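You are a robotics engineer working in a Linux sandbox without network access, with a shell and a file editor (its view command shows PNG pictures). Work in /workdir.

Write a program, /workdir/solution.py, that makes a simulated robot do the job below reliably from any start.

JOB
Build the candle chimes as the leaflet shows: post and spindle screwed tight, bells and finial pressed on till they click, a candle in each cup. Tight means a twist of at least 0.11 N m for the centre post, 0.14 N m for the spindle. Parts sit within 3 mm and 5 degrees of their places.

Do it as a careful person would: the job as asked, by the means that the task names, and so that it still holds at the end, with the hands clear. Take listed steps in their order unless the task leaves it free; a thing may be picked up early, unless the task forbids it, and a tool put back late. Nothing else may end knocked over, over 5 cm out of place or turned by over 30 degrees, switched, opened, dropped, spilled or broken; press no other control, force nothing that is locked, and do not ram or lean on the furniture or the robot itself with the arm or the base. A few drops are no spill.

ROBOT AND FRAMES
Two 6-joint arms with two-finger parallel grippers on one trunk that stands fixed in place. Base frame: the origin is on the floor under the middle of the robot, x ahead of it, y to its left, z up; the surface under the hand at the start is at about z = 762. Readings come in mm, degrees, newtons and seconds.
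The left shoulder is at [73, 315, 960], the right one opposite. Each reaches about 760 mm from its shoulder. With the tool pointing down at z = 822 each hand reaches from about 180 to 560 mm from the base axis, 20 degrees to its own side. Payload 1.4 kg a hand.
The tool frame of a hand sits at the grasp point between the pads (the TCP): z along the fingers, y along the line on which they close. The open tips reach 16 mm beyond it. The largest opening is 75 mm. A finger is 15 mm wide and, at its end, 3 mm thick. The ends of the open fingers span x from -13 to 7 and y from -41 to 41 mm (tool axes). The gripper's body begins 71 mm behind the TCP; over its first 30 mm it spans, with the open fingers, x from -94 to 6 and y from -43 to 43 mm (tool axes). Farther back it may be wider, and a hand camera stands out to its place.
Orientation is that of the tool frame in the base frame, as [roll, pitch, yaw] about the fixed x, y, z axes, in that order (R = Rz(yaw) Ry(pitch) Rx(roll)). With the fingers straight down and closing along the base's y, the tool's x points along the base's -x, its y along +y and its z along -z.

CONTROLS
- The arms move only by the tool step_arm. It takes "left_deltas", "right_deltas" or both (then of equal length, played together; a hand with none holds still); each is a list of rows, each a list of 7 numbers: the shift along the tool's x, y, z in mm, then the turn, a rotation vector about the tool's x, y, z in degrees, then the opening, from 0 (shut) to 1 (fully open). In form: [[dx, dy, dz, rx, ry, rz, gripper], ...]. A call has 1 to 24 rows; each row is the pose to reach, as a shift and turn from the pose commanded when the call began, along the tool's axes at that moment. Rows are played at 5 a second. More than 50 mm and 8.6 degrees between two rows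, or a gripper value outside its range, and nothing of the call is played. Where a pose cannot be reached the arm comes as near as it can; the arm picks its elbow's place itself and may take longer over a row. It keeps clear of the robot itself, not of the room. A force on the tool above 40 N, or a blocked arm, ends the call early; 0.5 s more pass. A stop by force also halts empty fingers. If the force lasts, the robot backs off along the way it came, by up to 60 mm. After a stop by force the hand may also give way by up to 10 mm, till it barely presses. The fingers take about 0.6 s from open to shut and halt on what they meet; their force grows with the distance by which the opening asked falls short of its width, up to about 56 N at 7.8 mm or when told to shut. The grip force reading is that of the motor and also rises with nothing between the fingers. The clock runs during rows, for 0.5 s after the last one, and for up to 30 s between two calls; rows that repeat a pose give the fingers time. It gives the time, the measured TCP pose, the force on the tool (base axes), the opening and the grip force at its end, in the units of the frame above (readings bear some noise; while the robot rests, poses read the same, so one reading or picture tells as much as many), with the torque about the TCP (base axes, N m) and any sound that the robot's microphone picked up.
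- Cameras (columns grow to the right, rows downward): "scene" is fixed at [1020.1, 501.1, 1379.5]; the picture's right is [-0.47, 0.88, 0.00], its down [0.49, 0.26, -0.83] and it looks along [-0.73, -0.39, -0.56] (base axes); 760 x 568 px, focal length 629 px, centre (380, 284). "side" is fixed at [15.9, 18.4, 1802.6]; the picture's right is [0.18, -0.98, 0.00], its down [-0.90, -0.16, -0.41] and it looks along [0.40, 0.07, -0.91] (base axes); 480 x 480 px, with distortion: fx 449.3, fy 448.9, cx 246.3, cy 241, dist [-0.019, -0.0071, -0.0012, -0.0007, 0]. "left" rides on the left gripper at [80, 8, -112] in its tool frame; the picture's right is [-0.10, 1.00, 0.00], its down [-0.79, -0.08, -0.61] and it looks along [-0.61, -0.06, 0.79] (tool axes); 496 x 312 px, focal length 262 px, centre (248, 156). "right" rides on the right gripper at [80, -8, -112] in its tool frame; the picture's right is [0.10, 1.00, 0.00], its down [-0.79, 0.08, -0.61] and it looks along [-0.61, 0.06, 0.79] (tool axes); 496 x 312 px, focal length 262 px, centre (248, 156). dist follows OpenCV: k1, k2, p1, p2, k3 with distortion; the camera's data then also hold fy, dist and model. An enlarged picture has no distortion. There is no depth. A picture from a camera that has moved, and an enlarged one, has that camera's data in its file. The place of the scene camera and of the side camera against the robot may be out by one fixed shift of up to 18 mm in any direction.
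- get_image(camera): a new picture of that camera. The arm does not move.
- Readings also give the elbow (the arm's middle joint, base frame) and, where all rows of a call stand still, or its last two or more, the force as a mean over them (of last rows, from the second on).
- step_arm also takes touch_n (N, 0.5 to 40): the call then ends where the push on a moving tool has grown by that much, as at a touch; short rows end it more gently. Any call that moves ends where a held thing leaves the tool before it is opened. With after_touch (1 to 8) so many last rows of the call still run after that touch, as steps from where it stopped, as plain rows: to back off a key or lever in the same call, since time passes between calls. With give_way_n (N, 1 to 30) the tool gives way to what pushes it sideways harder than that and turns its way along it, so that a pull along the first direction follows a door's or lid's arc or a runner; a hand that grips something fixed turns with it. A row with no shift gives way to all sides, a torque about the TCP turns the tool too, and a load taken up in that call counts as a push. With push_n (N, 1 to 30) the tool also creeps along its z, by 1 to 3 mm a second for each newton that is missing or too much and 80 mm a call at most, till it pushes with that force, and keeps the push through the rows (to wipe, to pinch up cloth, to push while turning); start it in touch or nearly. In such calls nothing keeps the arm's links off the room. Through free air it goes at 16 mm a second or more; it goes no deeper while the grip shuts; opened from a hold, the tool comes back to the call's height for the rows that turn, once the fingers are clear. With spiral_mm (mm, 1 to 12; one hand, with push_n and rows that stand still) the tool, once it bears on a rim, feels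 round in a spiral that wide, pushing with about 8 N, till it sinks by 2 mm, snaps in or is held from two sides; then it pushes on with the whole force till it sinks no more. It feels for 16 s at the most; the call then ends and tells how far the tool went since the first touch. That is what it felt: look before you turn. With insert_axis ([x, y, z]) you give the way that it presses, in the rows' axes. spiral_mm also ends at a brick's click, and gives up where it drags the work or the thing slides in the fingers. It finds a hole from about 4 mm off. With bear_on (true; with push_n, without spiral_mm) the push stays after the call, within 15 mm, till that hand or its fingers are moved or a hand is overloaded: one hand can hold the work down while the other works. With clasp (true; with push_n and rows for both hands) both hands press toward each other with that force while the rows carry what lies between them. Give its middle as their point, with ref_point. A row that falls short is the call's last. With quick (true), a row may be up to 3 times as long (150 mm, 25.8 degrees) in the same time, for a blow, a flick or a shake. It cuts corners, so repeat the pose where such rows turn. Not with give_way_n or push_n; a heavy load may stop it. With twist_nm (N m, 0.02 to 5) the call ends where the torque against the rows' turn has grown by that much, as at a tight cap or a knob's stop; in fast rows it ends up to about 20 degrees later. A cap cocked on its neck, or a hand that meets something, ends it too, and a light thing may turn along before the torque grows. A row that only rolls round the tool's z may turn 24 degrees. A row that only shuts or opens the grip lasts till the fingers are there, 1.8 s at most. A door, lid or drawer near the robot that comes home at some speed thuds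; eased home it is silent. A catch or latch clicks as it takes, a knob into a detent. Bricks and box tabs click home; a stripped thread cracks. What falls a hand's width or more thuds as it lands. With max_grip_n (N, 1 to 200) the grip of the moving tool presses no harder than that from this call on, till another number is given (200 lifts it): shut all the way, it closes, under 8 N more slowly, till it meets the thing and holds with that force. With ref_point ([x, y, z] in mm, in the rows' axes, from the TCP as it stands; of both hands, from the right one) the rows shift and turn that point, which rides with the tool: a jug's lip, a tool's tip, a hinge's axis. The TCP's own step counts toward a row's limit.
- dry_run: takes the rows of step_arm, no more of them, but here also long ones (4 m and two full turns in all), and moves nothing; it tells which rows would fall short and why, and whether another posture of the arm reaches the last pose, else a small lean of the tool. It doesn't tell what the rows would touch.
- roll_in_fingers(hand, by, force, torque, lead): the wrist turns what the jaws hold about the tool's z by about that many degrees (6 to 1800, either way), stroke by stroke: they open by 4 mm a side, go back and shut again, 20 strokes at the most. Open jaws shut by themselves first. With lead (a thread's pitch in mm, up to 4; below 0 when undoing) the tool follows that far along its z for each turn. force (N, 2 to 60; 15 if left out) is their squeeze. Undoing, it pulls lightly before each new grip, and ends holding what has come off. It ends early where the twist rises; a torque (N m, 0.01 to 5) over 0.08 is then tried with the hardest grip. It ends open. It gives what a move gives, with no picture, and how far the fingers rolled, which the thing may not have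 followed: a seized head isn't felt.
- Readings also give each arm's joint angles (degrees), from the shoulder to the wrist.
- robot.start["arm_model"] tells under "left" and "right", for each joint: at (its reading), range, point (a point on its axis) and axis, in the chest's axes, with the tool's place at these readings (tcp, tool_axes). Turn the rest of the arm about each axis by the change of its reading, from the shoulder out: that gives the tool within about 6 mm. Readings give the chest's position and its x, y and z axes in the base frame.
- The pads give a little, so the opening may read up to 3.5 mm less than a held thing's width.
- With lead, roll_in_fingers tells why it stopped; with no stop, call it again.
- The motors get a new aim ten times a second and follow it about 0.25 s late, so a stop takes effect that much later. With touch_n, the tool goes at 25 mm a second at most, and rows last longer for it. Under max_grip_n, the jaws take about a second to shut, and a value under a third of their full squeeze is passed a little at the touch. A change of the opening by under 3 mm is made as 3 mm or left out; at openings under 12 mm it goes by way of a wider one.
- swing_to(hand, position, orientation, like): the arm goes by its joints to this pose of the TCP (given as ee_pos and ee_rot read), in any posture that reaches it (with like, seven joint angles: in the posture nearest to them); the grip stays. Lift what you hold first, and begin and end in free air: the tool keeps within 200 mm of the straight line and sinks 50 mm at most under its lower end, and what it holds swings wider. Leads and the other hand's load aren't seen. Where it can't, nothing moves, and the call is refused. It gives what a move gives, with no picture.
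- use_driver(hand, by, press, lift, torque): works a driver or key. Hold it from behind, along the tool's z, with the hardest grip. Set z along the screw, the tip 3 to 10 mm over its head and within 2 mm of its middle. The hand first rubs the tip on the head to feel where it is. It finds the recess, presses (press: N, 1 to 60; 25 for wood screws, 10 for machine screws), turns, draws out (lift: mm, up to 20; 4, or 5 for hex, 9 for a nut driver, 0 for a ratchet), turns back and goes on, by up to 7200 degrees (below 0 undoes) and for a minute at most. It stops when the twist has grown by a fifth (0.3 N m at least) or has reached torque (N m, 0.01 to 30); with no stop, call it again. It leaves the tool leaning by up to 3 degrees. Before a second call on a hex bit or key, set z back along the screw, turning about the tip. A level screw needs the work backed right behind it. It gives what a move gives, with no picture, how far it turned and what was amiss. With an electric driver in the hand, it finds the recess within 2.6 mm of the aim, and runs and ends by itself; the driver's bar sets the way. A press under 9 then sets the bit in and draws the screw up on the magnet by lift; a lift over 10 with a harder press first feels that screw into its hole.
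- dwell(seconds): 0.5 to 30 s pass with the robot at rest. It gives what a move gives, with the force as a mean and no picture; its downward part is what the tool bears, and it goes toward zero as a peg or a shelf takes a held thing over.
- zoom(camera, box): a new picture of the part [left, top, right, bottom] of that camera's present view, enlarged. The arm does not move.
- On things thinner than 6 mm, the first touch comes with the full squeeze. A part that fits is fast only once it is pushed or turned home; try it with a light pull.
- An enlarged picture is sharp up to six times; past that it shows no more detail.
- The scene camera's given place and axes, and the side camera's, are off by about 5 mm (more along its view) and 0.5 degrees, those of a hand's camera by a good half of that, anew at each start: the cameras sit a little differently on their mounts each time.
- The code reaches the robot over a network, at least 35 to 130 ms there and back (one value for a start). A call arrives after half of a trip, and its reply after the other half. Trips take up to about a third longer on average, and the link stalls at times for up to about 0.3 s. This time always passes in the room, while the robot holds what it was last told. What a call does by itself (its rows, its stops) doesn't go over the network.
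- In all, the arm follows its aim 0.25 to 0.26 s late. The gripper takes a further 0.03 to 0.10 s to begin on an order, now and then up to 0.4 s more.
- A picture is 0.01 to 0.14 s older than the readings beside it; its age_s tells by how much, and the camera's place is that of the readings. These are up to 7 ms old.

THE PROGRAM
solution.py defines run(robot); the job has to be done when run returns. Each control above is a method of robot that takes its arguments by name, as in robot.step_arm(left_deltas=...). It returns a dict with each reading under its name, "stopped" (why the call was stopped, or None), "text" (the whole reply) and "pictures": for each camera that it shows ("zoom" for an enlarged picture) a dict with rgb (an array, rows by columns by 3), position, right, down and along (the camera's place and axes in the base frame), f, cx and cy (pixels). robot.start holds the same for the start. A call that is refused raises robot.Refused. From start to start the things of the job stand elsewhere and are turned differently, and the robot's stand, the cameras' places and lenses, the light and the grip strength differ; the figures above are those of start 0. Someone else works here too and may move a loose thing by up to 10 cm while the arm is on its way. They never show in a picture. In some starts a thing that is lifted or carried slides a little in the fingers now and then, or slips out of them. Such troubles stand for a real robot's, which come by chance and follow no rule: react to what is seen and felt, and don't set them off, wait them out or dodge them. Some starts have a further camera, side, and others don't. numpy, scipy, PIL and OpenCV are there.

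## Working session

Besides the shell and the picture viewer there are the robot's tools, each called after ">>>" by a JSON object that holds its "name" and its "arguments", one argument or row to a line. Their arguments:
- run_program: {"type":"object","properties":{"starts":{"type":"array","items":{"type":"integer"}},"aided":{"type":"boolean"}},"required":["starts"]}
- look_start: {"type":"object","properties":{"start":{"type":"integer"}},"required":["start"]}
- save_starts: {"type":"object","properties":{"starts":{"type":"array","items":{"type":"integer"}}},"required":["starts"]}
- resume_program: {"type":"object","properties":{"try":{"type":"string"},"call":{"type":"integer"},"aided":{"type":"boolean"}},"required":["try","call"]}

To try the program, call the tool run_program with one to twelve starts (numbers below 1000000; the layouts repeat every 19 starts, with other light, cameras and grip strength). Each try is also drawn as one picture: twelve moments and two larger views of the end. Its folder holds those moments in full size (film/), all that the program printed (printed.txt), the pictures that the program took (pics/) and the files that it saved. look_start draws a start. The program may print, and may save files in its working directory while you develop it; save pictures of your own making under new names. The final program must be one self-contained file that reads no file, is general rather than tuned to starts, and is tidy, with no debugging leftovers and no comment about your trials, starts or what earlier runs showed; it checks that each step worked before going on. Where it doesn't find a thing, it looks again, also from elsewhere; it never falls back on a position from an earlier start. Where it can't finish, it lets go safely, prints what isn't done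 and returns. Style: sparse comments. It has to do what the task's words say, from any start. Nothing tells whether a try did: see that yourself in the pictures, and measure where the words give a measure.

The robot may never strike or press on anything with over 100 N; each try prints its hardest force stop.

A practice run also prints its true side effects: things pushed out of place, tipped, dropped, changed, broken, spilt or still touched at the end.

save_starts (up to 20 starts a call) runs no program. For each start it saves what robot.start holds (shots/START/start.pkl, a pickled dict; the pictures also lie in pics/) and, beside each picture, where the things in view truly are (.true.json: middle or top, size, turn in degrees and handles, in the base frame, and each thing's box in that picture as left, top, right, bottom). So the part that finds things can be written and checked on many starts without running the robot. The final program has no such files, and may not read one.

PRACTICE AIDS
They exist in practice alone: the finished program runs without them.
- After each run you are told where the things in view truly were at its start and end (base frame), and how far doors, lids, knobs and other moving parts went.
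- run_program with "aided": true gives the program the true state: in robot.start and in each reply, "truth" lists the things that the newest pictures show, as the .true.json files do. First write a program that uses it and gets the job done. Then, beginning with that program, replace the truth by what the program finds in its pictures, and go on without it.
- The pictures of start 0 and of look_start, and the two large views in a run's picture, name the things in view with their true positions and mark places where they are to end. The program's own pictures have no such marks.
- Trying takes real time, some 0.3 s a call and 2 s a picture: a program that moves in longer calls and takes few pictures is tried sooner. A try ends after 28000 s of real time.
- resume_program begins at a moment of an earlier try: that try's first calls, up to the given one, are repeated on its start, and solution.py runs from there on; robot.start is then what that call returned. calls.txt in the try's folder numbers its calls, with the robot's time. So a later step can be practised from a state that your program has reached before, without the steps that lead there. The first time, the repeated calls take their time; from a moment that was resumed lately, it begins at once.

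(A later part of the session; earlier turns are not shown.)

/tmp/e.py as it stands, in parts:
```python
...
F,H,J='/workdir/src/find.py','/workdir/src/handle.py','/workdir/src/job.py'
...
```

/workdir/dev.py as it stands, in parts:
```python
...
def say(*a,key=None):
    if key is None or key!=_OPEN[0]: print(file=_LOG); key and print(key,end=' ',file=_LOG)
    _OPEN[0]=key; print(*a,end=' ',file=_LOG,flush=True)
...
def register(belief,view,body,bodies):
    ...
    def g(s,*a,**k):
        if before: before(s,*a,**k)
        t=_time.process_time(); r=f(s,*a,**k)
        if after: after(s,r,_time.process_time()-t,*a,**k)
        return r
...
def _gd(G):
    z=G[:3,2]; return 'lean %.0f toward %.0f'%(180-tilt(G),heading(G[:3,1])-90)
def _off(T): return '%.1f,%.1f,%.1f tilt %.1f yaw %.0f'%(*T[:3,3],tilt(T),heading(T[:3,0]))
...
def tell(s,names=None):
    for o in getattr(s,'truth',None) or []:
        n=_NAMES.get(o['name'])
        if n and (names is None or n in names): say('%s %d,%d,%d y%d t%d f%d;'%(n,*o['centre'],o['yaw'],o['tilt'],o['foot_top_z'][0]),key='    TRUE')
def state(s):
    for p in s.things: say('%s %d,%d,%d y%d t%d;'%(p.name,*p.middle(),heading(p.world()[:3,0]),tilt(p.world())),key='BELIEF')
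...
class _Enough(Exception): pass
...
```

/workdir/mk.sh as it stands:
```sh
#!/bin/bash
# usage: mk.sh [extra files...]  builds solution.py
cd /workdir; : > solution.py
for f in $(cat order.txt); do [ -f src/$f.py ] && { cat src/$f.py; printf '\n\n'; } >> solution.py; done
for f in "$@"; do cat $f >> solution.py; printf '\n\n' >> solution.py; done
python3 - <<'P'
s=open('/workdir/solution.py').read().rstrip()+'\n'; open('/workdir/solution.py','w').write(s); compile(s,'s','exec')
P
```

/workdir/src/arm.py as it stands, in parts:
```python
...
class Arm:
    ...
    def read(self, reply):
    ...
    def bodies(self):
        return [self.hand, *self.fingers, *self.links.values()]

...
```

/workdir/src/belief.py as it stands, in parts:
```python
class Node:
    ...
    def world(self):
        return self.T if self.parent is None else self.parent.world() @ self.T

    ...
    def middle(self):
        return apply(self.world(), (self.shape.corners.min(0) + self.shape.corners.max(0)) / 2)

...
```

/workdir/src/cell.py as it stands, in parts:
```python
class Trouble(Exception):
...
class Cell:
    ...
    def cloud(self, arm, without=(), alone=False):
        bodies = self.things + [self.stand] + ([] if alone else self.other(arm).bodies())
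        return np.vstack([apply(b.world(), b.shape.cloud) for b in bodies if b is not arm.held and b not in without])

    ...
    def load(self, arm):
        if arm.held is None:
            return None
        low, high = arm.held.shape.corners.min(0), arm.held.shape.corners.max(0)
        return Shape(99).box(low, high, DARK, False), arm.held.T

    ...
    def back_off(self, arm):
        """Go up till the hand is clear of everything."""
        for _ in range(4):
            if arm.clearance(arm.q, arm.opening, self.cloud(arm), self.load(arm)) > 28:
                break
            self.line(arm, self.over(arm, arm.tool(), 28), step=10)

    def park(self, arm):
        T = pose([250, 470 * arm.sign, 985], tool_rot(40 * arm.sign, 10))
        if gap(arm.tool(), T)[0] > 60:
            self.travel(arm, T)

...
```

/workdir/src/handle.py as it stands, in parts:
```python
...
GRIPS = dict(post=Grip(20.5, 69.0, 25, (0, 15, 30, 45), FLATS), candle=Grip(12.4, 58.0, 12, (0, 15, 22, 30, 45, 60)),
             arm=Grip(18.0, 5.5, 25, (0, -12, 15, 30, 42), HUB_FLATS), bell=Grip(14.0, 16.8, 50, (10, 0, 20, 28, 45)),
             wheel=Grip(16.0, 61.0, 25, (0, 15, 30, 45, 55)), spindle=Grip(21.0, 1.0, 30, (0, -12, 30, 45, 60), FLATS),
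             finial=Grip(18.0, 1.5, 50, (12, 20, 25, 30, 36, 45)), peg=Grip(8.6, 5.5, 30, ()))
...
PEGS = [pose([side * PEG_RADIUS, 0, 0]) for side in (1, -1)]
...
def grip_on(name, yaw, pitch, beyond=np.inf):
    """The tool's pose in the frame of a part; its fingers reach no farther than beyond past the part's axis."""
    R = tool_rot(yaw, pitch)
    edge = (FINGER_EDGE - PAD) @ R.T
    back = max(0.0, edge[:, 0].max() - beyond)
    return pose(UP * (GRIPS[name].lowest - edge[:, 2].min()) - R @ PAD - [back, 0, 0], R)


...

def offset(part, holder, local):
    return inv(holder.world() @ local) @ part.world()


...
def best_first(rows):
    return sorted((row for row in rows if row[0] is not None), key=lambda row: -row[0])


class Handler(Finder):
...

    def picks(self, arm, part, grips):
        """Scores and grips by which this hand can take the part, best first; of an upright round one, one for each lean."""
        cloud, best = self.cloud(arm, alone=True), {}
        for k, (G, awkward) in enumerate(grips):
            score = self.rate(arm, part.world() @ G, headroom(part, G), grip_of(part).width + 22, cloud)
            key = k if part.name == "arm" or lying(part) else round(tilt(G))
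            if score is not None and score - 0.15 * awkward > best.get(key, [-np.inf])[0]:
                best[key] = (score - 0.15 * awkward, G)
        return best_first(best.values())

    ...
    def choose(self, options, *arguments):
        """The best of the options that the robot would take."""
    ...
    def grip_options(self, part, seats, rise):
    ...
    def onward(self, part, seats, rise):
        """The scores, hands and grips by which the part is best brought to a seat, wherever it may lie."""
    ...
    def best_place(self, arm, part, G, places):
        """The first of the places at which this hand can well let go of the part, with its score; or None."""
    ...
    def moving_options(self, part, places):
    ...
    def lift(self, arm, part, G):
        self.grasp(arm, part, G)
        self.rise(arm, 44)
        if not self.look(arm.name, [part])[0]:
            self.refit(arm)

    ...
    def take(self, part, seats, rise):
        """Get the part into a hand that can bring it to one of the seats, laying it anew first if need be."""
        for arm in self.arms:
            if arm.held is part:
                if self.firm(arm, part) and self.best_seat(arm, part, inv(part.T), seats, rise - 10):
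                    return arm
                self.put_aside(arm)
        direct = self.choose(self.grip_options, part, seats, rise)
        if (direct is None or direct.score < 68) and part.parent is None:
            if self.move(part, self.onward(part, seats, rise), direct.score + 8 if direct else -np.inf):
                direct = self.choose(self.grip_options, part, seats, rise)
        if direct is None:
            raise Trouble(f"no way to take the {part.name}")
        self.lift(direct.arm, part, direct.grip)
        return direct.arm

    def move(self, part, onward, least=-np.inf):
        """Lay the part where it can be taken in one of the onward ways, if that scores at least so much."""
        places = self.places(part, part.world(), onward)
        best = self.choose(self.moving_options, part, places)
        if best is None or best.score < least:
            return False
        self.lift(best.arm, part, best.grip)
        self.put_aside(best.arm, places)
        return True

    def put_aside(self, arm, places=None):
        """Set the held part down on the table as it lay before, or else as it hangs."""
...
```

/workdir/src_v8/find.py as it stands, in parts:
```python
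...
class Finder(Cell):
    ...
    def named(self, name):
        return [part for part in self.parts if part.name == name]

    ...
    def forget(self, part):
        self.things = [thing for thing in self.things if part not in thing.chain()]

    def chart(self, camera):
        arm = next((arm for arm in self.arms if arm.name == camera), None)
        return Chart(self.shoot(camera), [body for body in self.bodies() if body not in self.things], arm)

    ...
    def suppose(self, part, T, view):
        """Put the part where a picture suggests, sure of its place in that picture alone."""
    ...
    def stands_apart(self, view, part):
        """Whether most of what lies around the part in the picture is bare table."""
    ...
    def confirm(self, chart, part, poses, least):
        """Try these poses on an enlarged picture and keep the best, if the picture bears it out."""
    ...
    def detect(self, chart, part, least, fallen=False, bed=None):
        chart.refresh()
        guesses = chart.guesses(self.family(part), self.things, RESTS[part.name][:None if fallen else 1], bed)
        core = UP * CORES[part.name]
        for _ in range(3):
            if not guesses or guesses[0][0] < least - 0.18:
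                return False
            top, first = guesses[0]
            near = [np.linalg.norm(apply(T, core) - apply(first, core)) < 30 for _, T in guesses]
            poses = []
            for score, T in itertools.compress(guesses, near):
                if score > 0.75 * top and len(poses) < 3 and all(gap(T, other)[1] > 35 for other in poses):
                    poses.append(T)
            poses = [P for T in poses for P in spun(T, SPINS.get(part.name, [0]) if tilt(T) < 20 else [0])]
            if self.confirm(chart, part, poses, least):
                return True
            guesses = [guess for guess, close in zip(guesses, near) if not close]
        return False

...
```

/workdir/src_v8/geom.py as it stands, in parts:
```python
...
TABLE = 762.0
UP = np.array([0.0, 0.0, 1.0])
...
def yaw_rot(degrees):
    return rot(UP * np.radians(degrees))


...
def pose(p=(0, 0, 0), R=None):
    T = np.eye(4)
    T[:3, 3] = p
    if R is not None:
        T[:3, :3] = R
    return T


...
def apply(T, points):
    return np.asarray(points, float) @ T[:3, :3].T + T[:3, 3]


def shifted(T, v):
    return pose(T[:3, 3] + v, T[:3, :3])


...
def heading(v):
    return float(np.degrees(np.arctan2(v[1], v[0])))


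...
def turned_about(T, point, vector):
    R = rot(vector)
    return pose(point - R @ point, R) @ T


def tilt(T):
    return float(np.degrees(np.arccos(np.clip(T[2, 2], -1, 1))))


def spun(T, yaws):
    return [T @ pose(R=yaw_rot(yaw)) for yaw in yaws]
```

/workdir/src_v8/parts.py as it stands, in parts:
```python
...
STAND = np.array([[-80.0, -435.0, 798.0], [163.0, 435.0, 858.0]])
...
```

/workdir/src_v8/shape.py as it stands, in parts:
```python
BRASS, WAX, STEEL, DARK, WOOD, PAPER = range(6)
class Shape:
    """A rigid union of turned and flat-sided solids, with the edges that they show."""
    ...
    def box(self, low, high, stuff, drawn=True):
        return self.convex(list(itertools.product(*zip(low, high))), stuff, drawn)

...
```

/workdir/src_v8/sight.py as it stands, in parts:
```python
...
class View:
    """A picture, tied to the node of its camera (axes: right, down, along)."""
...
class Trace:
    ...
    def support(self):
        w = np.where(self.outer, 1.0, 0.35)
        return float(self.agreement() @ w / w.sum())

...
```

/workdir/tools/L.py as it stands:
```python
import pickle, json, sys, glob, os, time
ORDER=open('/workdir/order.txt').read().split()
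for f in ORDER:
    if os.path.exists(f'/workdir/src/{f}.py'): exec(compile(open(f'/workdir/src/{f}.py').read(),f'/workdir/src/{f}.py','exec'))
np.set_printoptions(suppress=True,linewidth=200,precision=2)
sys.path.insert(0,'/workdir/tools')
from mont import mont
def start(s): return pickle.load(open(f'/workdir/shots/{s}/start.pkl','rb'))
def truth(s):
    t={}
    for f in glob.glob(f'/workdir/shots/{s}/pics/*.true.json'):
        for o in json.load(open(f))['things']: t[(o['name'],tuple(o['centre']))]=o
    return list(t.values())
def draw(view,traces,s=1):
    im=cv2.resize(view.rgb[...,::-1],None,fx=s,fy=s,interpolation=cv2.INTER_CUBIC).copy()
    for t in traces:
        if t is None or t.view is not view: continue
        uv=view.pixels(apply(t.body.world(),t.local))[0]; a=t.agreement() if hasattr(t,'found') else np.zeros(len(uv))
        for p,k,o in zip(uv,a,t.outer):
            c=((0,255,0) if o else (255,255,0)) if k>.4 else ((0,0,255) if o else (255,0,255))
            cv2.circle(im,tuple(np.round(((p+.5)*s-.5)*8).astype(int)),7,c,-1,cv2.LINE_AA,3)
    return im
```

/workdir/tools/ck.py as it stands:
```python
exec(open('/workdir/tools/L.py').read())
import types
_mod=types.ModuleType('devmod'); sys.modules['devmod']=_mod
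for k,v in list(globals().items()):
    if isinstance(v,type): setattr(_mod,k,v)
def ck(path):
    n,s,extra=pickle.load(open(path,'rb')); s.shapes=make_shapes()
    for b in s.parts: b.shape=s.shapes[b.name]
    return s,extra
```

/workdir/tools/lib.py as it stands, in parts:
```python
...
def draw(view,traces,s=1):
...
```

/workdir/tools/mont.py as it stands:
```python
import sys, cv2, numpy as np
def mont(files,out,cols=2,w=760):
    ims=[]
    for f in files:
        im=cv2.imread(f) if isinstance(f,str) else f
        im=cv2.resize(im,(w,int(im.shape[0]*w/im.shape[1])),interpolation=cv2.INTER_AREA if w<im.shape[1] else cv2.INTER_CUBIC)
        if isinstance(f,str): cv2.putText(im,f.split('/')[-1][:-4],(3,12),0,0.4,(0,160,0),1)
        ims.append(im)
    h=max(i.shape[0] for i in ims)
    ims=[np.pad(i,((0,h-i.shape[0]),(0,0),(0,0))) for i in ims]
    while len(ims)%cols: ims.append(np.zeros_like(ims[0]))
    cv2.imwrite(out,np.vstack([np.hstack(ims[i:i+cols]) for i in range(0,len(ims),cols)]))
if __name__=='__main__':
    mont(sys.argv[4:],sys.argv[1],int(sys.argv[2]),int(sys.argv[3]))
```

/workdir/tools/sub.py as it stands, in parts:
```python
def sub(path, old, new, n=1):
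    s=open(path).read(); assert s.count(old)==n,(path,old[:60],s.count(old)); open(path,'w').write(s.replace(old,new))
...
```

View /tmp/m.png

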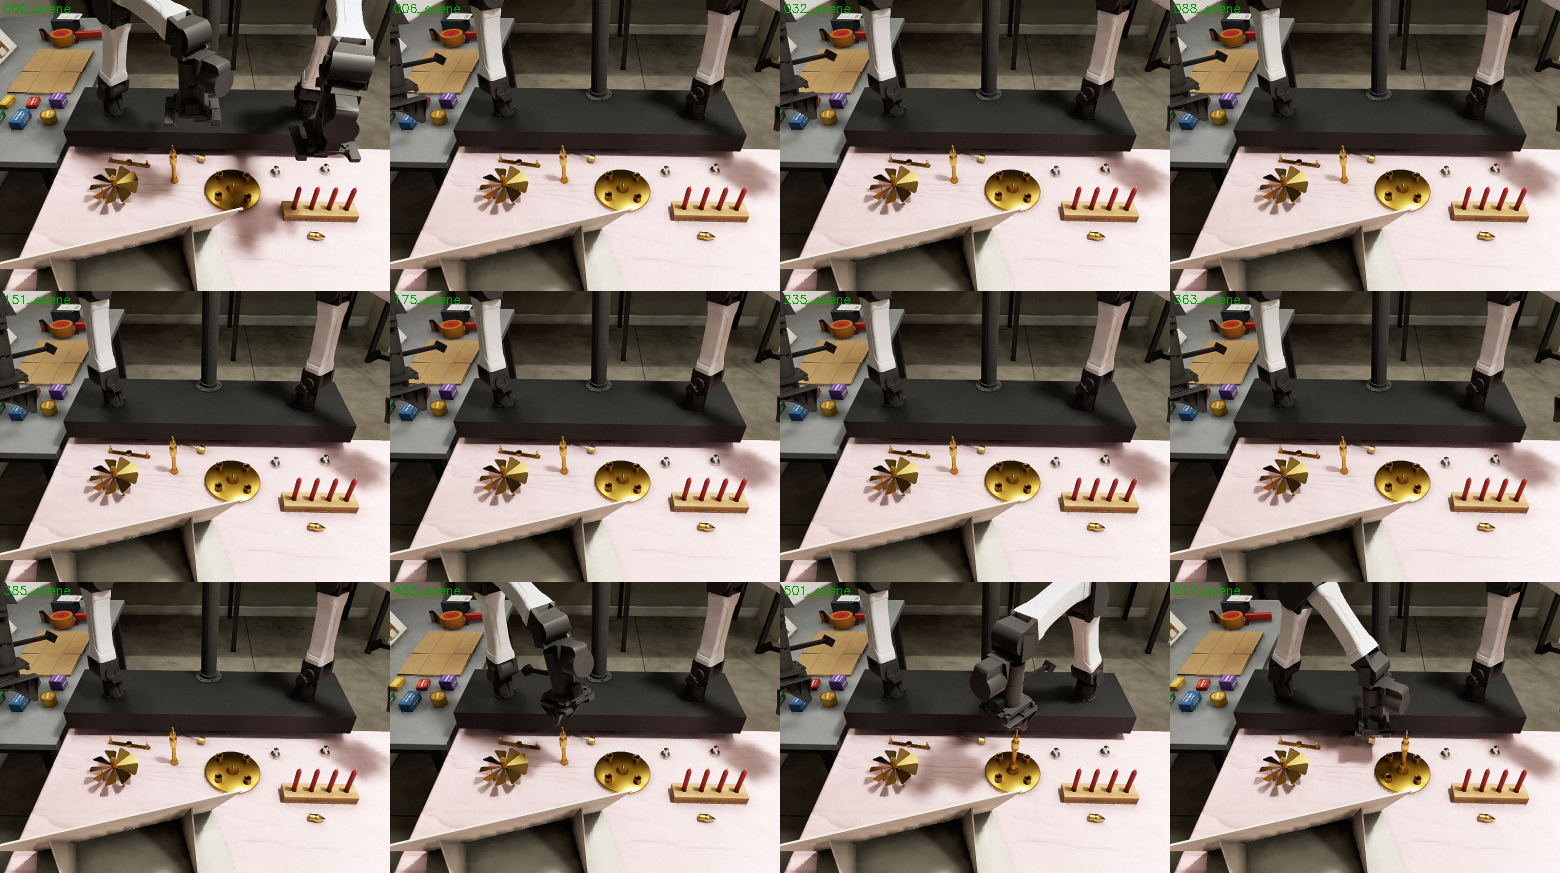

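```bash
cd /workdir && sed -n 1,134p runs/042_start201/log.txt | grep -v "^  #" | cut -c1-230 | head -90; python3 tools/mont.py /tmp/m.png 6 260 $(ls runs/041_start201/pics/*_zoom.png | sort -V | head -36)
```

```text
SWEEP 0 
 chart side @3 
 guess base 0.86 at [302.5  85.3 762. ] cpu0.2 
   @4 side: base 91/5.7 base 68/6.9 base 66/7.0 base 64/7.1 base 67/6.7 base 90/5.6 
 confirm base True [297.8  80.2 778.6] 
 chart scene @5 
   @5 scene: base 83/5.4 
 chart left @7 
   @7 left: base 81/19.6 
 chart left @9 
 chart left @11 
 chart right @14 
 chart right @16 
   @16 right: base 76/18.0 
 chart right @18 
 chart left @21 
   @21 left: base 86/5.2 
 chart right @24 
   @24 right: base 82/5.4 
 chart scene @26 
   @26 scene: base 84/0.3 
 guess rack 0.88 at [373.3 298.5 762. ] cpu2.8 
   @27 scene: rack 73/5.9 cand 97/0.1 cand 96/0.1 cand 95/0.1 cand 96/0.1 
 confirm rack True [376.3 295.2 775. ] 
 guess wheel 0.73 at [ 335.2 -246.3  762. ] cpu0.4 
   @28 scene: whee 68/3.2 whee 77/2.5 whee 71/3.5 
 confirm wheel True [ 333.7 -247.6  806.5] 
 guess post 0.77 at [270.6 -91.9 762. ] cpu0.1 
   @29 scene: post 89/3.8 post 88/3.8 post 86/3.9 
 confirm post True [267.1 -93.3 830.5] 
 guess arm 0.88 at [ 203.7 -235.3  762. ] cpu1.0 
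   @30 scene: arm 88/4.0 
 confirm arm True [ 200.4 -237.5  775.2] 
 guess spindle 0.74 at [179.7  -8.8 772.4] cpu1.3 
   @31 scene: spin 59/5.7 spin 19/4.0 spin 29/3.2 
 confirm spindle False  
   @32 scene: spin 30/5.7 spin 29/6.7 
 confirm spindle False  
   @33 scene: spin 30/5.8 spin 20/7.9 spin 24/7.7 
 confirm spindle False  
 guess finial 0.88 at [450.3 255.5 773.1] cpu0.8 
   @34 scene: fini 96/2.2 fini 27/4.2 fini 30/4.1 
 confirm finial True [450.  276.2 771.2] 
 guess bell 0.64 at [226.1 202.9 762. ] cpu0.1 
   @35 scene: bell 79/2.3 
 confirm bell True [228.3 203.5 777. ] 
 guess bell 0.63 at [212.6 350.7 762. ] cpu0.1 
   @36 scene: bell 79/2.3 
 confirm bell True [214.5 351.8 777. ] 
 chart side @37 
   @37 side: base 87/0.1 whee 82/1.7 post 73/0.5 arm 76/0.1 
 guess spindle 0.49 at [363.5 187.6 772.4] cpu1.2 
 chart left @39 
   @39 left: base 84/7.9 
 guess spindle 0.50 at [455.9 -84.8 772.4] cpu0.3 
 chart left @41 
   @41 left: base 84/1.6 whee 64/1.5 post 77/0.3 
 guess spindle 0.54 at [ 291.  -224.3  772.4] cpu0.5 
 confirm spindle False  
   @42 left: spin 45/14.1 
 confirm spindle False  
   @43 left: spin 20/8.6 spin 23/5.0 spin 8/6.3 
 confirm spindle False  
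 chart left @45 
 guess spindle None cpu0.0 
 chart left @47 
   @47 left: base 85/1.2 whee 65/0.5 post 57/0.1 
 guess spindle 0.60 at [179.6  -4.4 772.4] cpu0.5 
   @48 left: spin 62/3.7 spin 25/1.6 spin 46/1.3 
 confirm spindle False  
 chart left @50 
 guess spindle 0.48 at [459.8 -94.1 772.4] cpu0.2 
 chart left @52 
 guess spindle 0.50 at [437.5 265.2 772.4] cpu0.2 
   @53 left: spin 15/3.1 spin 19/3.3 spin 9/1.6 
 confirm spindle False  
 chart left @55 
 guess spindle 0.61 at [436.2 266.8 772.4] cpu0.2 
   @56 left: spin 25/5.4 spin 16/7.9 spin 17!3/4.3 
 confirm spindle False  
 chart left @58 
 guess spindle None cpu0.0 
 chart right @61 
   @61 right: base 72/1.7 whee 93/2.7 post 60/0.6 
 guess spindle 0.55 at [271.3 -14.9 772.4] cpu0.4 
   @62 right: spin 42/4.0 spin 44/4.5 spin 11/1.6 
 confirm spindle False  
   @63 right: spin 20/2.7 
 confirm spindle False  
```

View /tmp/m.png

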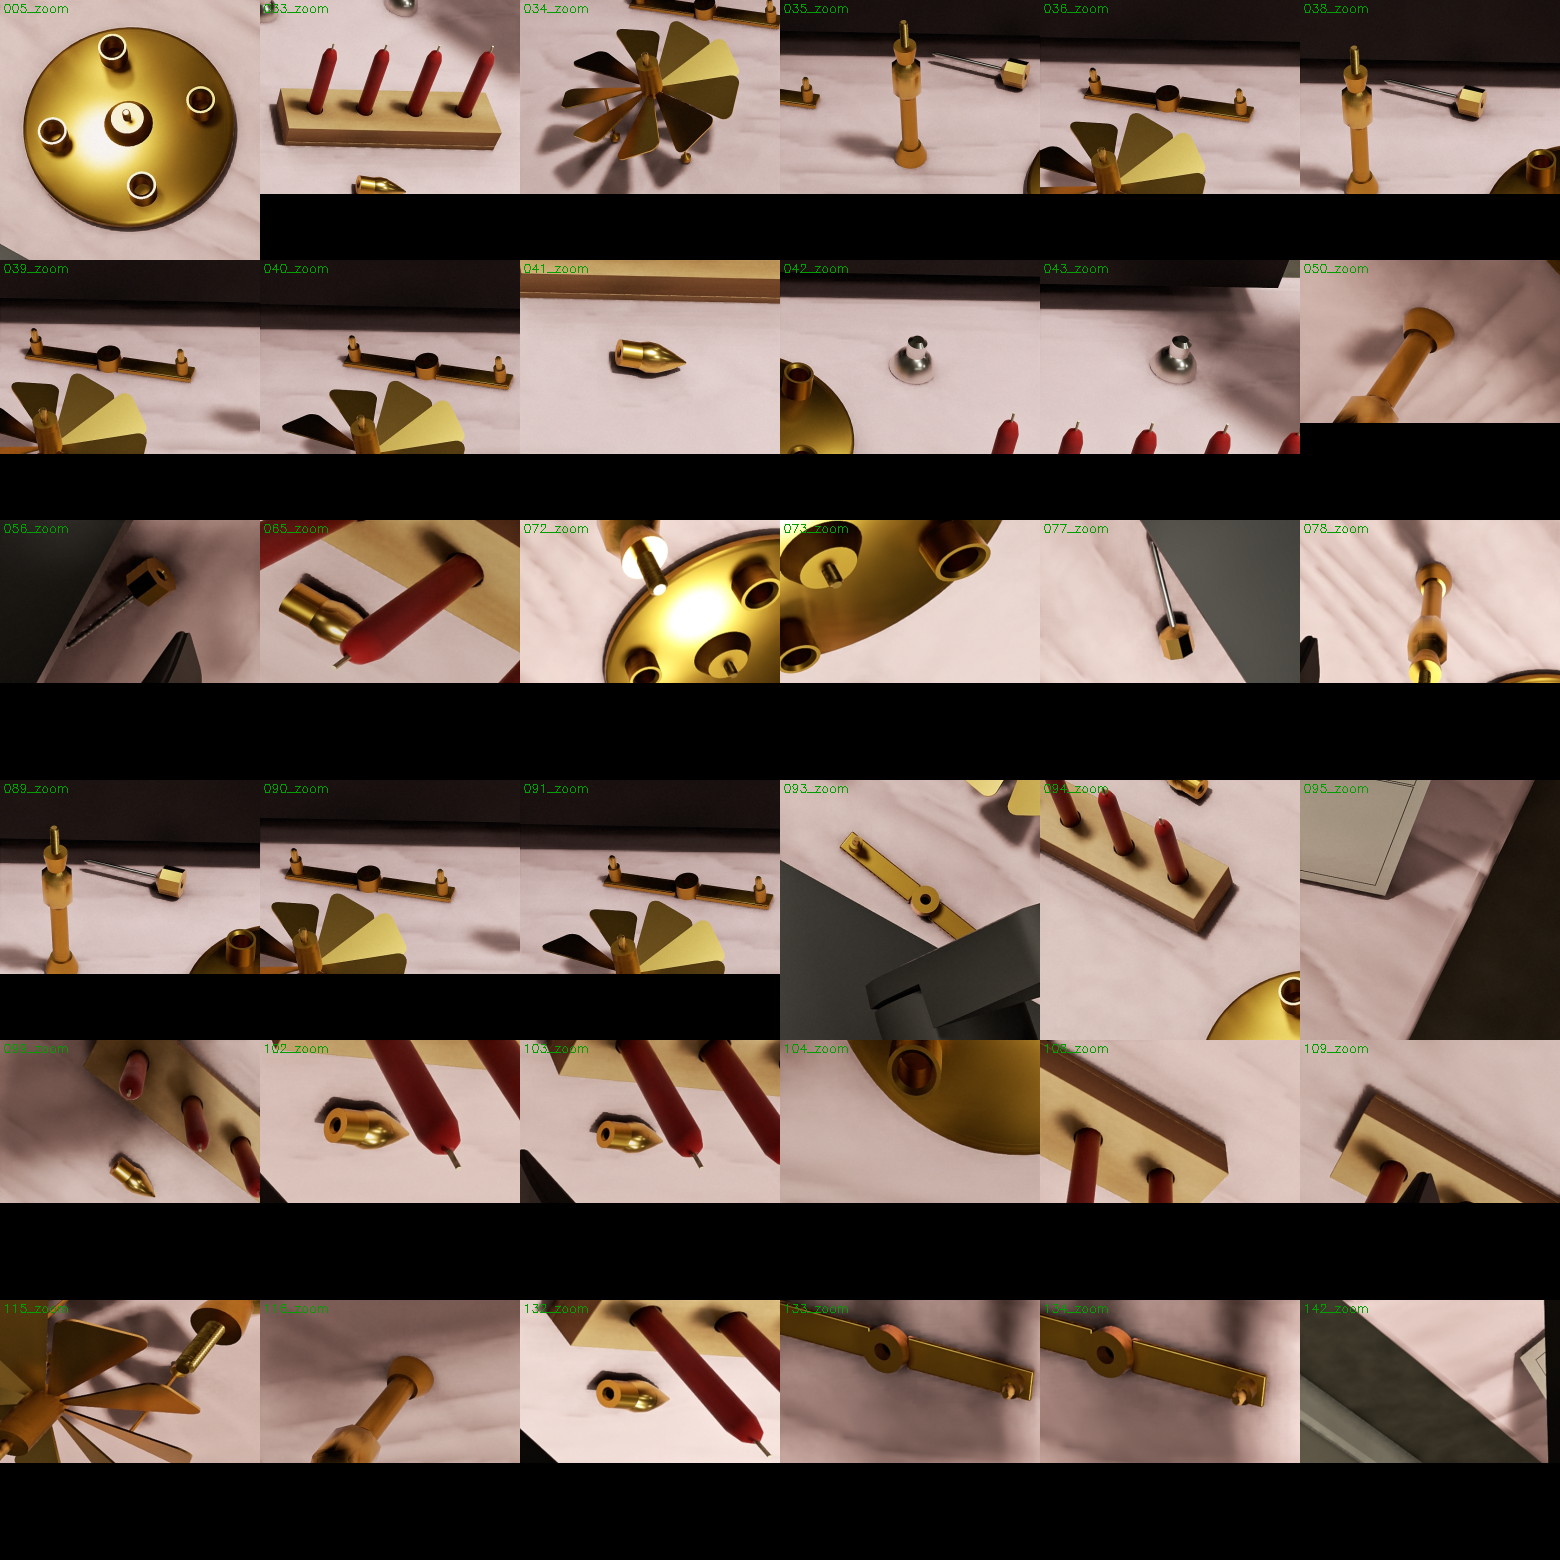

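```bash
cd /workdir && sed -n 1,134p runs/042_start201/log.txt | grep -v "^  #" | cut -c1-230 | sed -n 91,120p; ls runs/042_start201/v00*.jpg | head -50 | xargs -n1 basename | tr '\n' ' '; cat > /tmp/t6.py <<'E'
exec(open('/workdir/tools/ck.py').read())
s,_=ck('/workdir/runs/042_start201/ck_0.pkl')
s.stand.shape=Shape(20).box(*STAND, DARK, False).box((-40, -40, 858), (40, 40, 1500), DARK, False)
p=s.named('spindle')[0]; print(p.world(), p.middle())
def pic(n):
    j=json.load(open(f'/workdir/runs/041_start201/pics/{n}.json')); j['rgb']=cv2.imread(f'/workdir/runs/041_start201/pics/{n}.png')[...,::-1].copy(); return j
j=pic('038_zoom'); print({k:v for k,v in j.items() if k!='rgb'})
if 'f' not in j: j['f']=j['focal']
v=View(j,s.cameras['scene']); T=p.world().copy(); s.suppose(p,T,v)
t=register(s.belief,v,p,s.bodies()); print(t.support(), s.stands_apart(v,p))
cv2.imwrite('/tmp/o.png',draw(v,[t],2)[150:650,300:1300])
E
python3 /tmp/t6.py
```

```text
 chart right @65 
   @65 right: base 75/4.4 whee 83/2.1 post 70/0.4 
 guess spindle 0.61 at [186.9  -6.7 772.4] cpu0.4 
   @66 right: spin 79/3.2 spin 28/1.2 spin 55/0.8 
 confirm spindle True [172.8 -47.  772.9] 
   @69 left: fing 95/5.9 fing 88/3.8 base 92/0.8 
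   @71 left: fing 97/0.1 fing 96/0.1 base 90/1.9 
   @74 right: fing 81/1.3 base 86/1.9 bell 75/1.1 
   @76 right: fing 92/6.4 fing 95/0.1 base 86/1.9 
   @78 right: fing 95/0.0 base 88/1.2 
BELIEF base 300,72,778 y-2 t0; leaflet 588,-152,894 y-72 t0; rack 375,294,775 y90 t0; candle 376,226,817 y90 t0; candle 375,272,818 y90 t0; candle 375,317,818 y90 t0; candle 374,362,818 y90 t0; wheel 336,-248,806 y42 t0; post 268,
CHECKPOINT 0 call 78 t120 cpu36 
v0004_side.jpg v0005_scene.jpg v0007_left.jpg v0016_right.jpg v0021_left.jpg v0024_right.jpg v0026_scene.jpg v0027_scene.jpg v0028_scene.jpg v0029_scene.jpg v0030_scene.jpg v0031_scene.jpg v0032_scene.jpg v0033_scene.jpg v0034_scene.jpg v0035_scene.jpg v0036_scene.jpg v0037_side.jpg v0039_left.jpg v0041_left.jpg v0042_left.jpg v0043_left.jpg v0045_left.jpg v0047_left.jpg v0048_left.jpg v0050_left.jpg v0052_left.jpg v0053_left.jpg v0055_left.jpg v0056_left.jpg v0058_left.jpg v0061_right.jpg v0062_right.jpg v0063_right.jpg v0065_right.jpg v0066_right.jpg v0069_left.jpg v0071_left.jpg v0074_right.jpg v0076_right.jpg v0078_right.jpg v0085_right.jpg v0086_scene.jpg v0087_scene.jpg v0089_right.jpg v0091_right.jpg v0097_right.jpg v0099_right.jpg [[  0.01   0.96  -0.29 186.  ]
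 [ -0.01  -0.29  -0.96  -9.43]
 [ -1.     0.01   0.01 772.48]
 [  0.     0.     0.     1.  ]] [174.32 -47.68 772.86]
{'position': [954.6, -8.2, 1510.6], 'right': [-0.0341, 0.9994, 0.0], 'down': [0.6616, 0.0226, -0.7495], 'along': [-0.7491, -0.0256, -0.662], 'f': 4067.6, 'cx': 422.0, 'cy': 139.9, 'age_s': 0.089}
0.7864661769999534 True
```

```bash
cd /workdir && python3 - <<'E'
import cv2,numpy as np
a=cv2.imread('/tmp/o.png'); ims=[a]+[cv2.imread('/workdir/runs/042_start201/'+n) for n in('v0031_scene.jpg','v0048_left.jpg','v0062_right.jpg')]
ims=[cv2.resize(i,(780,int(780*i.shape[0]/i.shape[1]))) for i in ims]
h=max(i.shape[0] for i in ims); ims=[np.pad(i,((0,h-i.shape[0]),(0,0),(0,0))) for i in ims]
cv2.imwrite('/tmp/m.png',np.vstack([np.hstack(ims[:2]),np.hstack(ims[2:])]))
E
```

```text
(no output)
```

View /tmp/m.png

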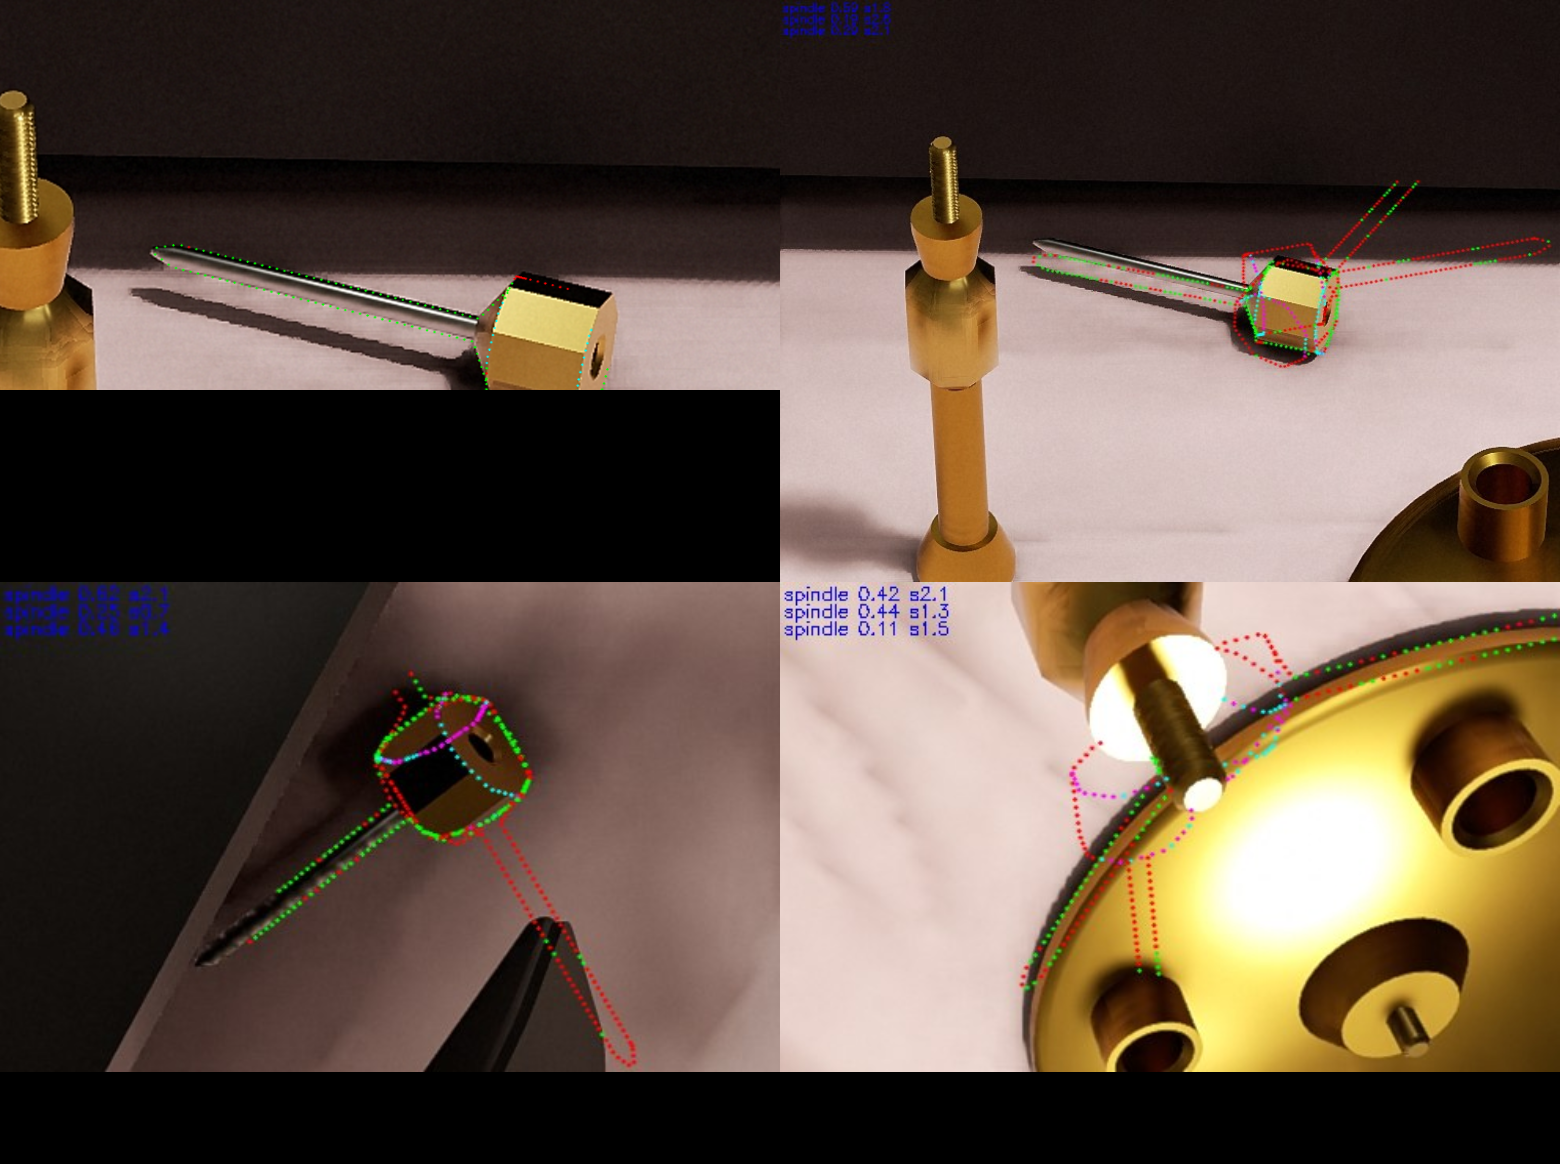

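```bash
cd /workdir && cat > /tmp/e5.py <<'E'
exec(open('/workdir/tools/sub.py').read())
sub('/workdir/src/find.py','''            if self.confirm(chart, part, poses, least):
''','''            poses += [turned_about(first, apply(first, core), UP * np.radians(turn)) for turn in (-8, 8) if tilt(first) > 70]
            if self.confirm(chart, part, poses, least):
''',1)
E
python3 /tmp/e5.py; cat > /tmp/t7.py <<'E'
exec(open('/workdir/tools/ck.py').read())
def pic(n):
    j=json.load(open(f'/workdir/runs/041_start201/pics/{n}.json')); j['rgb']=cv2.imread(f'/workdir/runs/041_start201/pics/{n}.png')[...,::-1].copy(); return j
for full,zoom in(('032_scene','038_zoom'),('088_scene','089_zoom'),('175_scene','181_zoom'),('235_scene','236_zoom')):
    s,_=ck('/workdir/runs/042_start201/ck_0.pkl')
    s.stand.shape=Shape(20).box(*STAND, DARK, False).box((-40, -40, 858), (40, 40, 1500), DARK, False)
    p=s.named('spindle')[0]; s.forget(p); s.area=[]
    s.shoot=lambda c,b=None,m=8: View(pic(zoom if b else full),s.cameras['scene'])
    ff=s.fit_family; sup=[]
    s.fit_family=lambda v,q: (sup.append(round(ff(v,q),2)),sup[-1])[1]
    ch=s.chart('scene'); print(full,s.detect(ch,p,0.68),sup,p.middle())
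E
python3 /tmp/t7.py
```

```text
032_scene True [0.8, 0.47, 0.55, 0.76] [174.54 -47.75 772.85]
088_scene True [0.79, 0.47, 0.55, 0.75] [174.58 -47.79 772.85]
175_scene True [0.77, 0.44, 0.52, 0.75] [174.64 -47.83 772.87]
235_scene True [0.78, 0.45, 0.55, 0.75] [174.62 -47.81 772.89]
```

```bash
cd /workdir && cat > exp/hook.py <<'E'
RESUME='/workdir/runs/042_start201/ck_0.pkl'
def HOOK(job):
    global rough_grips
    real=rough_grips
    for name,xy,at in (('arm',(186,-309),(0,0,137)),('bell',(188,305),(58,0,145))):
        part=min(job.named(name),key=lambda p:np.linalg.norm(p.middle()[:2]-xy))
        T=part.world()
        places=[(40.0, pose([*xy,TABLE], T[:3,:3]@yaw_rot(a))) for a in (0,10,-10,20,-20,30,-30)]
        rough_grips=lambda p:[g for g in real(p) if g[1]>=50 and -0.2>(p.world()@g[0])[0,2]]
        best=job.choose(job.moving_options,part,places)
        rough_grips=real
        say('SETUP',name,best and best.score)
        if not best: continue
        job.lift(best.arm,part,best.grip); job.put_aside(best.arm,places)
        job.back_off(best.arm); job.park(best.arm); tell(job,[name]); state(job)
        say('TEST',name)
        arm=job.take(part,spun(job.base.world()@pose(at),range(0,360,90 if name=='arm' else 20)),38)
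        job.put_aside(arm); job.back_off(arm); job.park(arm); tell(job,[name]); state(job)
    raise _Enough()
E
cat > /tmp/t8.py <<'E'
exec(open('/workdir/tools/ck.py').read())
for name,xy,at,ckn in (('arm',(186,-309),(0,0,137),5),('bell',(188,305),(58,0,145),7),('arm',(178,-280),(0,0,137),5),('bell',(200,320),(58,0,145),7)):
    s,_=ck('/workdir/runs/042_start201/ck_%d.pkl'%ckn)
    s.stand.shape=Shape(20).box(*STAND, DARK, False).box((-40, -40, 858), (40, 40, 1500), DARK, False)
    part=min(s.named(name),key=lambda p:np.linalg.norm(p.middle()[:2]-xy)); part.T=pose([*xy,TABLE],part.T[:3,:3])
    seats=spun(s.base.world()@pose(at),range(0,360,90 if name=='arm' else 20)); t=time.time()
    print(name,xy,'direct',len(s.grip_options(part,seats,38)))
    places=s.places(part,part.world(),s.onward(part,seats,38))
    for o in best_first(s.moving_options(part,places))[:3]: print('  %.0f'%o.score,o.arm.name,[('%.0f'%(180-tilt(T)),'%.0f'%(heading(T[:3,1])-90),T[:3,3].round()) for T,_ in o.stops],'%.1fs'%(time.time()-t))
E
python3 /tmp/t8.py; ./mk.sh dev.py exp/hook.py
```

```text
arm (186, -309) direct 0
bell (188, 305) direct 0
  92 left [('20', '-20', array([189., 305., 796.])), ('20', '70', array([275., 347., 796.]))] 6.4s
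  91 left [('30', '-0', array([190., 305., 796.])), ('30', '90', array([275., 349., 796.]))] 6.4s
arm (178, -280) direct 0
bell (200, 320) direct 2
  93 left [('0', '-20', array([199., 321., 795.])), ('0', '-110', array([276., 348., 795.]))] 6.7s
  92 left [('20', '-0', array([201., 320., 796.])), ('20', '-90', array([275., 345., 796.]))] 6.7s
  91 left [('30', '-0', array([202., 320., 796.])), ('30', '-90', array([275., 344., 796.]))] 6.7s
```

```bash
cd /workdir && cat > /tmp/t9.py <<'E'
exec(open('/workdir/tools/ck.py').read())
for xy in ((186,-309),(178,-280),(195,-300),(180,-335)):
    s,_=ck('/workdir/runs/042_start201/ck_5.pkl')
    s.stand.shape=Shape(20).box(*STAND, DARK, False).box((-40, -40, 858), (40, 40, 1500), DARK, False)
    part=s.named('arm')[0]; part.T=pose([*xy,TABLE],part.T[:3,:3]); R=s.arms[1]
    def show(tag,grips):
        pk=s.picks(R,part,grips); print(xy,tag,len(pk),[('%.0f'%sc,'%.0f'%(180-tilt(G)),'%.0f'%(heading((part.world()@G)[:3,1])-90)) for sc,G in pk[:4]])
        return pk
    show('rough',rough_grips(part))
    show('pegs',[(F@grip_on('peg',y,p),30) for F in PEGS for y in range(0,360,15) for p in(-30,-20,-10,0,15,30)])
    w=s.named('wheel')[0]; s.things.remove(w)
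    pk=show('no wheel',rough_grips(part)); s.things.append(w)
    w.T=shifted(w.T,[120,0,0])
    seats=spun(s.base.world()@pose([0,0,137]),range(0,360,90))
    places=s.places(part,part.world(),s.onward(part,seats,38))
    for o in best_first(s.moving_options(part,places))[:2]: print('  %.0f'%o.score,o.arm.name,[('%.0f'%(180-tilt(T)),'%.0f'%(heading(T[:3,1])-90),T[:3,3].round()) for T,_ in o.stops])
E
python3 /tmp/t9.py
```

```text
(186, -309) rough 0 []
(186, -309) pegs 7 [('29', '20', '6'), ('29', '10', '6'), ('24', '0', '-24'), ('16', '30', '6')]
(186, -309) no wheel 9 [('30', '20', '21'), ('29', '30', '21'), ('29', '20', '14'), ('28', '30', '14')]
  73 right [('20', '21', array([ 187., -309.,  785.])), ('20', '51', array([ 276., -248.,  785.]))]
  72 right [('30', '21', array([ 188., -308.,  785.])), ('30', '51', array([ 277., -247.,  785.]))]
(178, -280) rough 0 []
(178, -280) pegs 1 [('26', '0', '-9')]
(178, -280) no wheel 2 [('25', '30', '6'), ('24', '30', '14')]
  70 right [('30', '6', array([ 180., -280.,  785.])), ('30', '-114', array([ 274., -251.,  785.]))]
  69 right [('30', '14', array([ 180., -279.,  785.])), ('30', '44', array([ 277., -247.,  785.]))]
(195, -300) rough 6 [('31', '12', '-31'), ('27', '12', '-39'), ('27', '20', '-39'), ('26', '30', '-39')]
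(195, -300) pegs 14 [('30', '20', '-9'), ('29', '10', '6'), ('29', '30', '66'), ('28', '10', '21')]
(195, -300) no wheel 16 [('36', '12', '21'), ('31', '12', '-31'), ('30', '12', '-24'), ('30', '20', '21')]
  77 right [('12', '21', array([ 195., -300.,  785.])), ('12', '51', array([ 275., -249.,  785.]))]
  77 right [('12', '-31', array([ 195., -300.,  785.])), ('12', '-61', array([ 310., -214.,  785.]))]
(180, -335) rough 0 []
(180, -335) pegs 0 []
(180, -335) no wheel 5 [('31', '12', '14'), ('28', '20', '14'), ('25', '30', '14'), ('25', '20', '6')]
  73 right [('12', '14', array([ 180., -335.,  785.])), ('12', '44', array([ 275., -249.,  785.]))]
  71 right [('20', '14', array([ 181., -335.,  785.])), ('20', '44', array([ 276., -248.,  785.]))]
```

```bash
cd /workdir && cat > /tmp/e6.py <<'E'
exec(open('/workdir/tools/sub.py').read())
H='/workdir/src/handle.py'
sub(H,'''    def picks(self, arm, part, grips):
''','''    def picks(self, arm, part, grips, without=()):
''',1)
sub(H,'''        cloud, best = self.cloud(arm, alone=True), {}
''','''        cloud, best = self.cloud(arm, without, alone=True), {}
''',1)
sub(H,'''        if direct is None:
            raise Trouble(f"no way to take the {part.name}")
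''','''        if direct is None:
            self.make_room(part)
            raise Trouble(f"no way to take the {part.name}")
''',1)
sub(H,'''    def move(self, part, onward, least=-np.inf):
        """Lay the part where it can be taken in one of the onward ways, if that scores at least so much."""
        places = self.places(part, part.world(), onward)
''','''    def make_room(self, part):
        """Move away the loose part that bars the most grips on this one."""
        def choices(other):
            return sum(len(self.picks(arm, part, rough_grips(part), [other])) for arm in self.arms)

        loose = [thing for thing in self.things if thing.parent is None and thing.name in GRIPS and thing is not part]
        other = max([None] + [thing for thing in loose if near(thing.world(), part)], key=choices)
        if other:
            self.move(other, [], shun=part)

    def move(self, part, onward, least=-np.inf, shun=None):
        """Lay the part where it can be taken in one of the onward ways, if that scores at least so much."""
        places = [row for row in self.places(part, part.world(), onward) if not (shun and near(row[1], shun))]
''',1)
sub(H,'''def offset(part, holder, local):
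''','''def near(T, part):
    return np.hypot(*(T[:3, 3] - part.middle())[:2]) < 220


def offset(part, holder, local):
''',1)
E
python3 /tmp/e6.py; grep -n "\bnear\b" src/*.py | cut -c1-150; cat > /tmp/t9.py <<'E'
exec(open('/workdir/tools/ck.py').read())
for xy in ((186,-309),(178,-280),(180,-335)):
    s,_=ck('/workdir/runs/042_start201/ck_5.pkl')
    s.stand.shape=Shape(20).box(*STAND, DARK, False).box((-40, -40, 858), (40, 40, 1500), DARK, False)
    part=s.named('arm')[0]; part.T=pose([*xy,TABLE],part.T[:3,:3]); R=s.arms[1]
    s.takes=lambda *a:True
    s.lift=lambda arm,p,G: (print('  lift',arm.name,p.name,'lean %.0f'%(180-tilt(G))),setattr(s,'_g',(p,G)))
    def put(arm,places):
        p,G=s._g; b=s.best_place(arm,p,G,places); p.T=b[1]; print('  put',p.name,p.middle(),'%.0f'%b[0])
    s.put_aside=put
    seats=spun(s.base.world()@pose([0,0,137]),range(0,360,90))
    for k in range(3):
        t=time.time()
        try: s.take(part,seats,38); print(xy,'taken %.0fs'%(time.time()-t)); break
        except Trouble as e: print(xy,e,'%.0fs'%(time.time()-t))
    w=s.named('wheel')[0]; o=best_first(s.grip_options(w,spun(s.base.world()@pose([0,0,157]),range(0,360,20)),88)); print('  wheel later',o and o[0].score)
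E
python3 /tmp/t9.py
```

```text
src/cell.py:94:        """Whether the robot would take this posture, which it doesn't too near its own body."""
src/cell.py:180:            near = min(grown, key=lambda n: np.abs(n[0] - q).sum())
src/cell.py:181:            if not clear(near[0], q):
src/cell.py:183:            grown.append((q, near))
src/find.py:239:            near = [np.linalg.norm(apply(T, core) - apply(first, core)) < 30 for _, T in guesses]
src/find.py:241:            for score, T in itertools.compress(guesses, near):
src/find.py:248:            guesses = [guess for guess, close in zip(guesses, near) if not close]
src/find.py:270:        """Point the hand's camera at this point from a safe height, as near to that yaw and pitch as can be."""
src/find.py:291:    def search(self, near, fallen):
src/find.py:294:        spots.sort(key=lambda spot: np.linalg.norm(spot - near) + 400 * ((spot[1] > 0) != (near[1] > 0)) * (not fallen))
src/handle.py:88:def near(T, part):
src/handle.py:349:        other = max([None] + [thing for thing in loose if near(thing.world(), part)], key=choices)
src/handle.py:355:        places = [row for row in self.places(part, part.world(), onward) if not (shun and near(row[1], shun))]
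src/job.py:181:        """What lies too near the stand for a proper grip is drawn out before the candles are in the way."""
src/job.py:224:        """Push straight down on the part; the joints stay near home, their angles before the push."""
src/job.py:386:            near = next((part.middle() for part in lost), self.base.middle()) * [1, 1, 0] + UP * TABLE
src/job.py:389:            self.search(near, True)
src/shape.py:105:        near = np.flatnonzero(np.linalg.norm(a + d * t[:, None] - middle, axis=1) < reach)
src/shape.py:106:        if not len(near):
src/shape.py:108:        a, d = a[near], d[near]
src/shape.py:121:            bits[near] |= np.bitwise_or.reduce((inside & (t1 > t0)) << c[6].astype(int), axis=1)
src/shape.py:127:            bits[near] |= (leave > enter) << stuff
  lift right wheel lean 0
  put wheel [ 415.   -248.73  806.49] -5
(186, -309) no way to take the arm 7s
  lift right arm lean 20
  put arm [ 240.   -213.73  775.2 ] 82
  lift left arm lean 15
(186, -309) taken 6s
  wheel later 86.4015899648873
  lift right wheel lean 0
  put wheel [ 415.   -248.73  806.49] -5
(178, -280) no way to take the arm 7s
  lift right arm lean 30
  put arm [ 240.   -178.73  775.2 ] 81
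  lift left arm lean 15
(178, -280) taken 6s
  wheel later 86.4015899648873
  lift right wheel lean 0
  put wheel [ 380.   -213.73  806.49] -1
(180, -335) no way to take the arm 7s
  lift right arm lean 12
  put arm [ 240.   -178.73  775.2 ] 80
  lift left arm lean 15
(180, -335) taken 6s
  wheel later 86.83186899904116
```

```bash
cd /workdir && sed -i 's/^def near(T, part):/def close_to(T, part):/; s/if near(thing.world(), part)/if close_to(thing.world(), part)/; s/shun and near(row/shun and close_to(row/' src/handle.py && python3 - <<'E'
s=open('/workdir/exp/hook.py').read()
s=s.replace("    real=rough_grips\n","    real=rough_grips\n    job.move(job.named('wheel')[0],[],shun=job.named('arm')[0]); [(job.back_off(a),job.park(a)) for a in job.arms]\n",1)
open('/workdir/exp/hook.py','w').write(s)
E
./mk.sh dev.py exp/hook.py; grep -c close_to solution.py
```

```text
3
```

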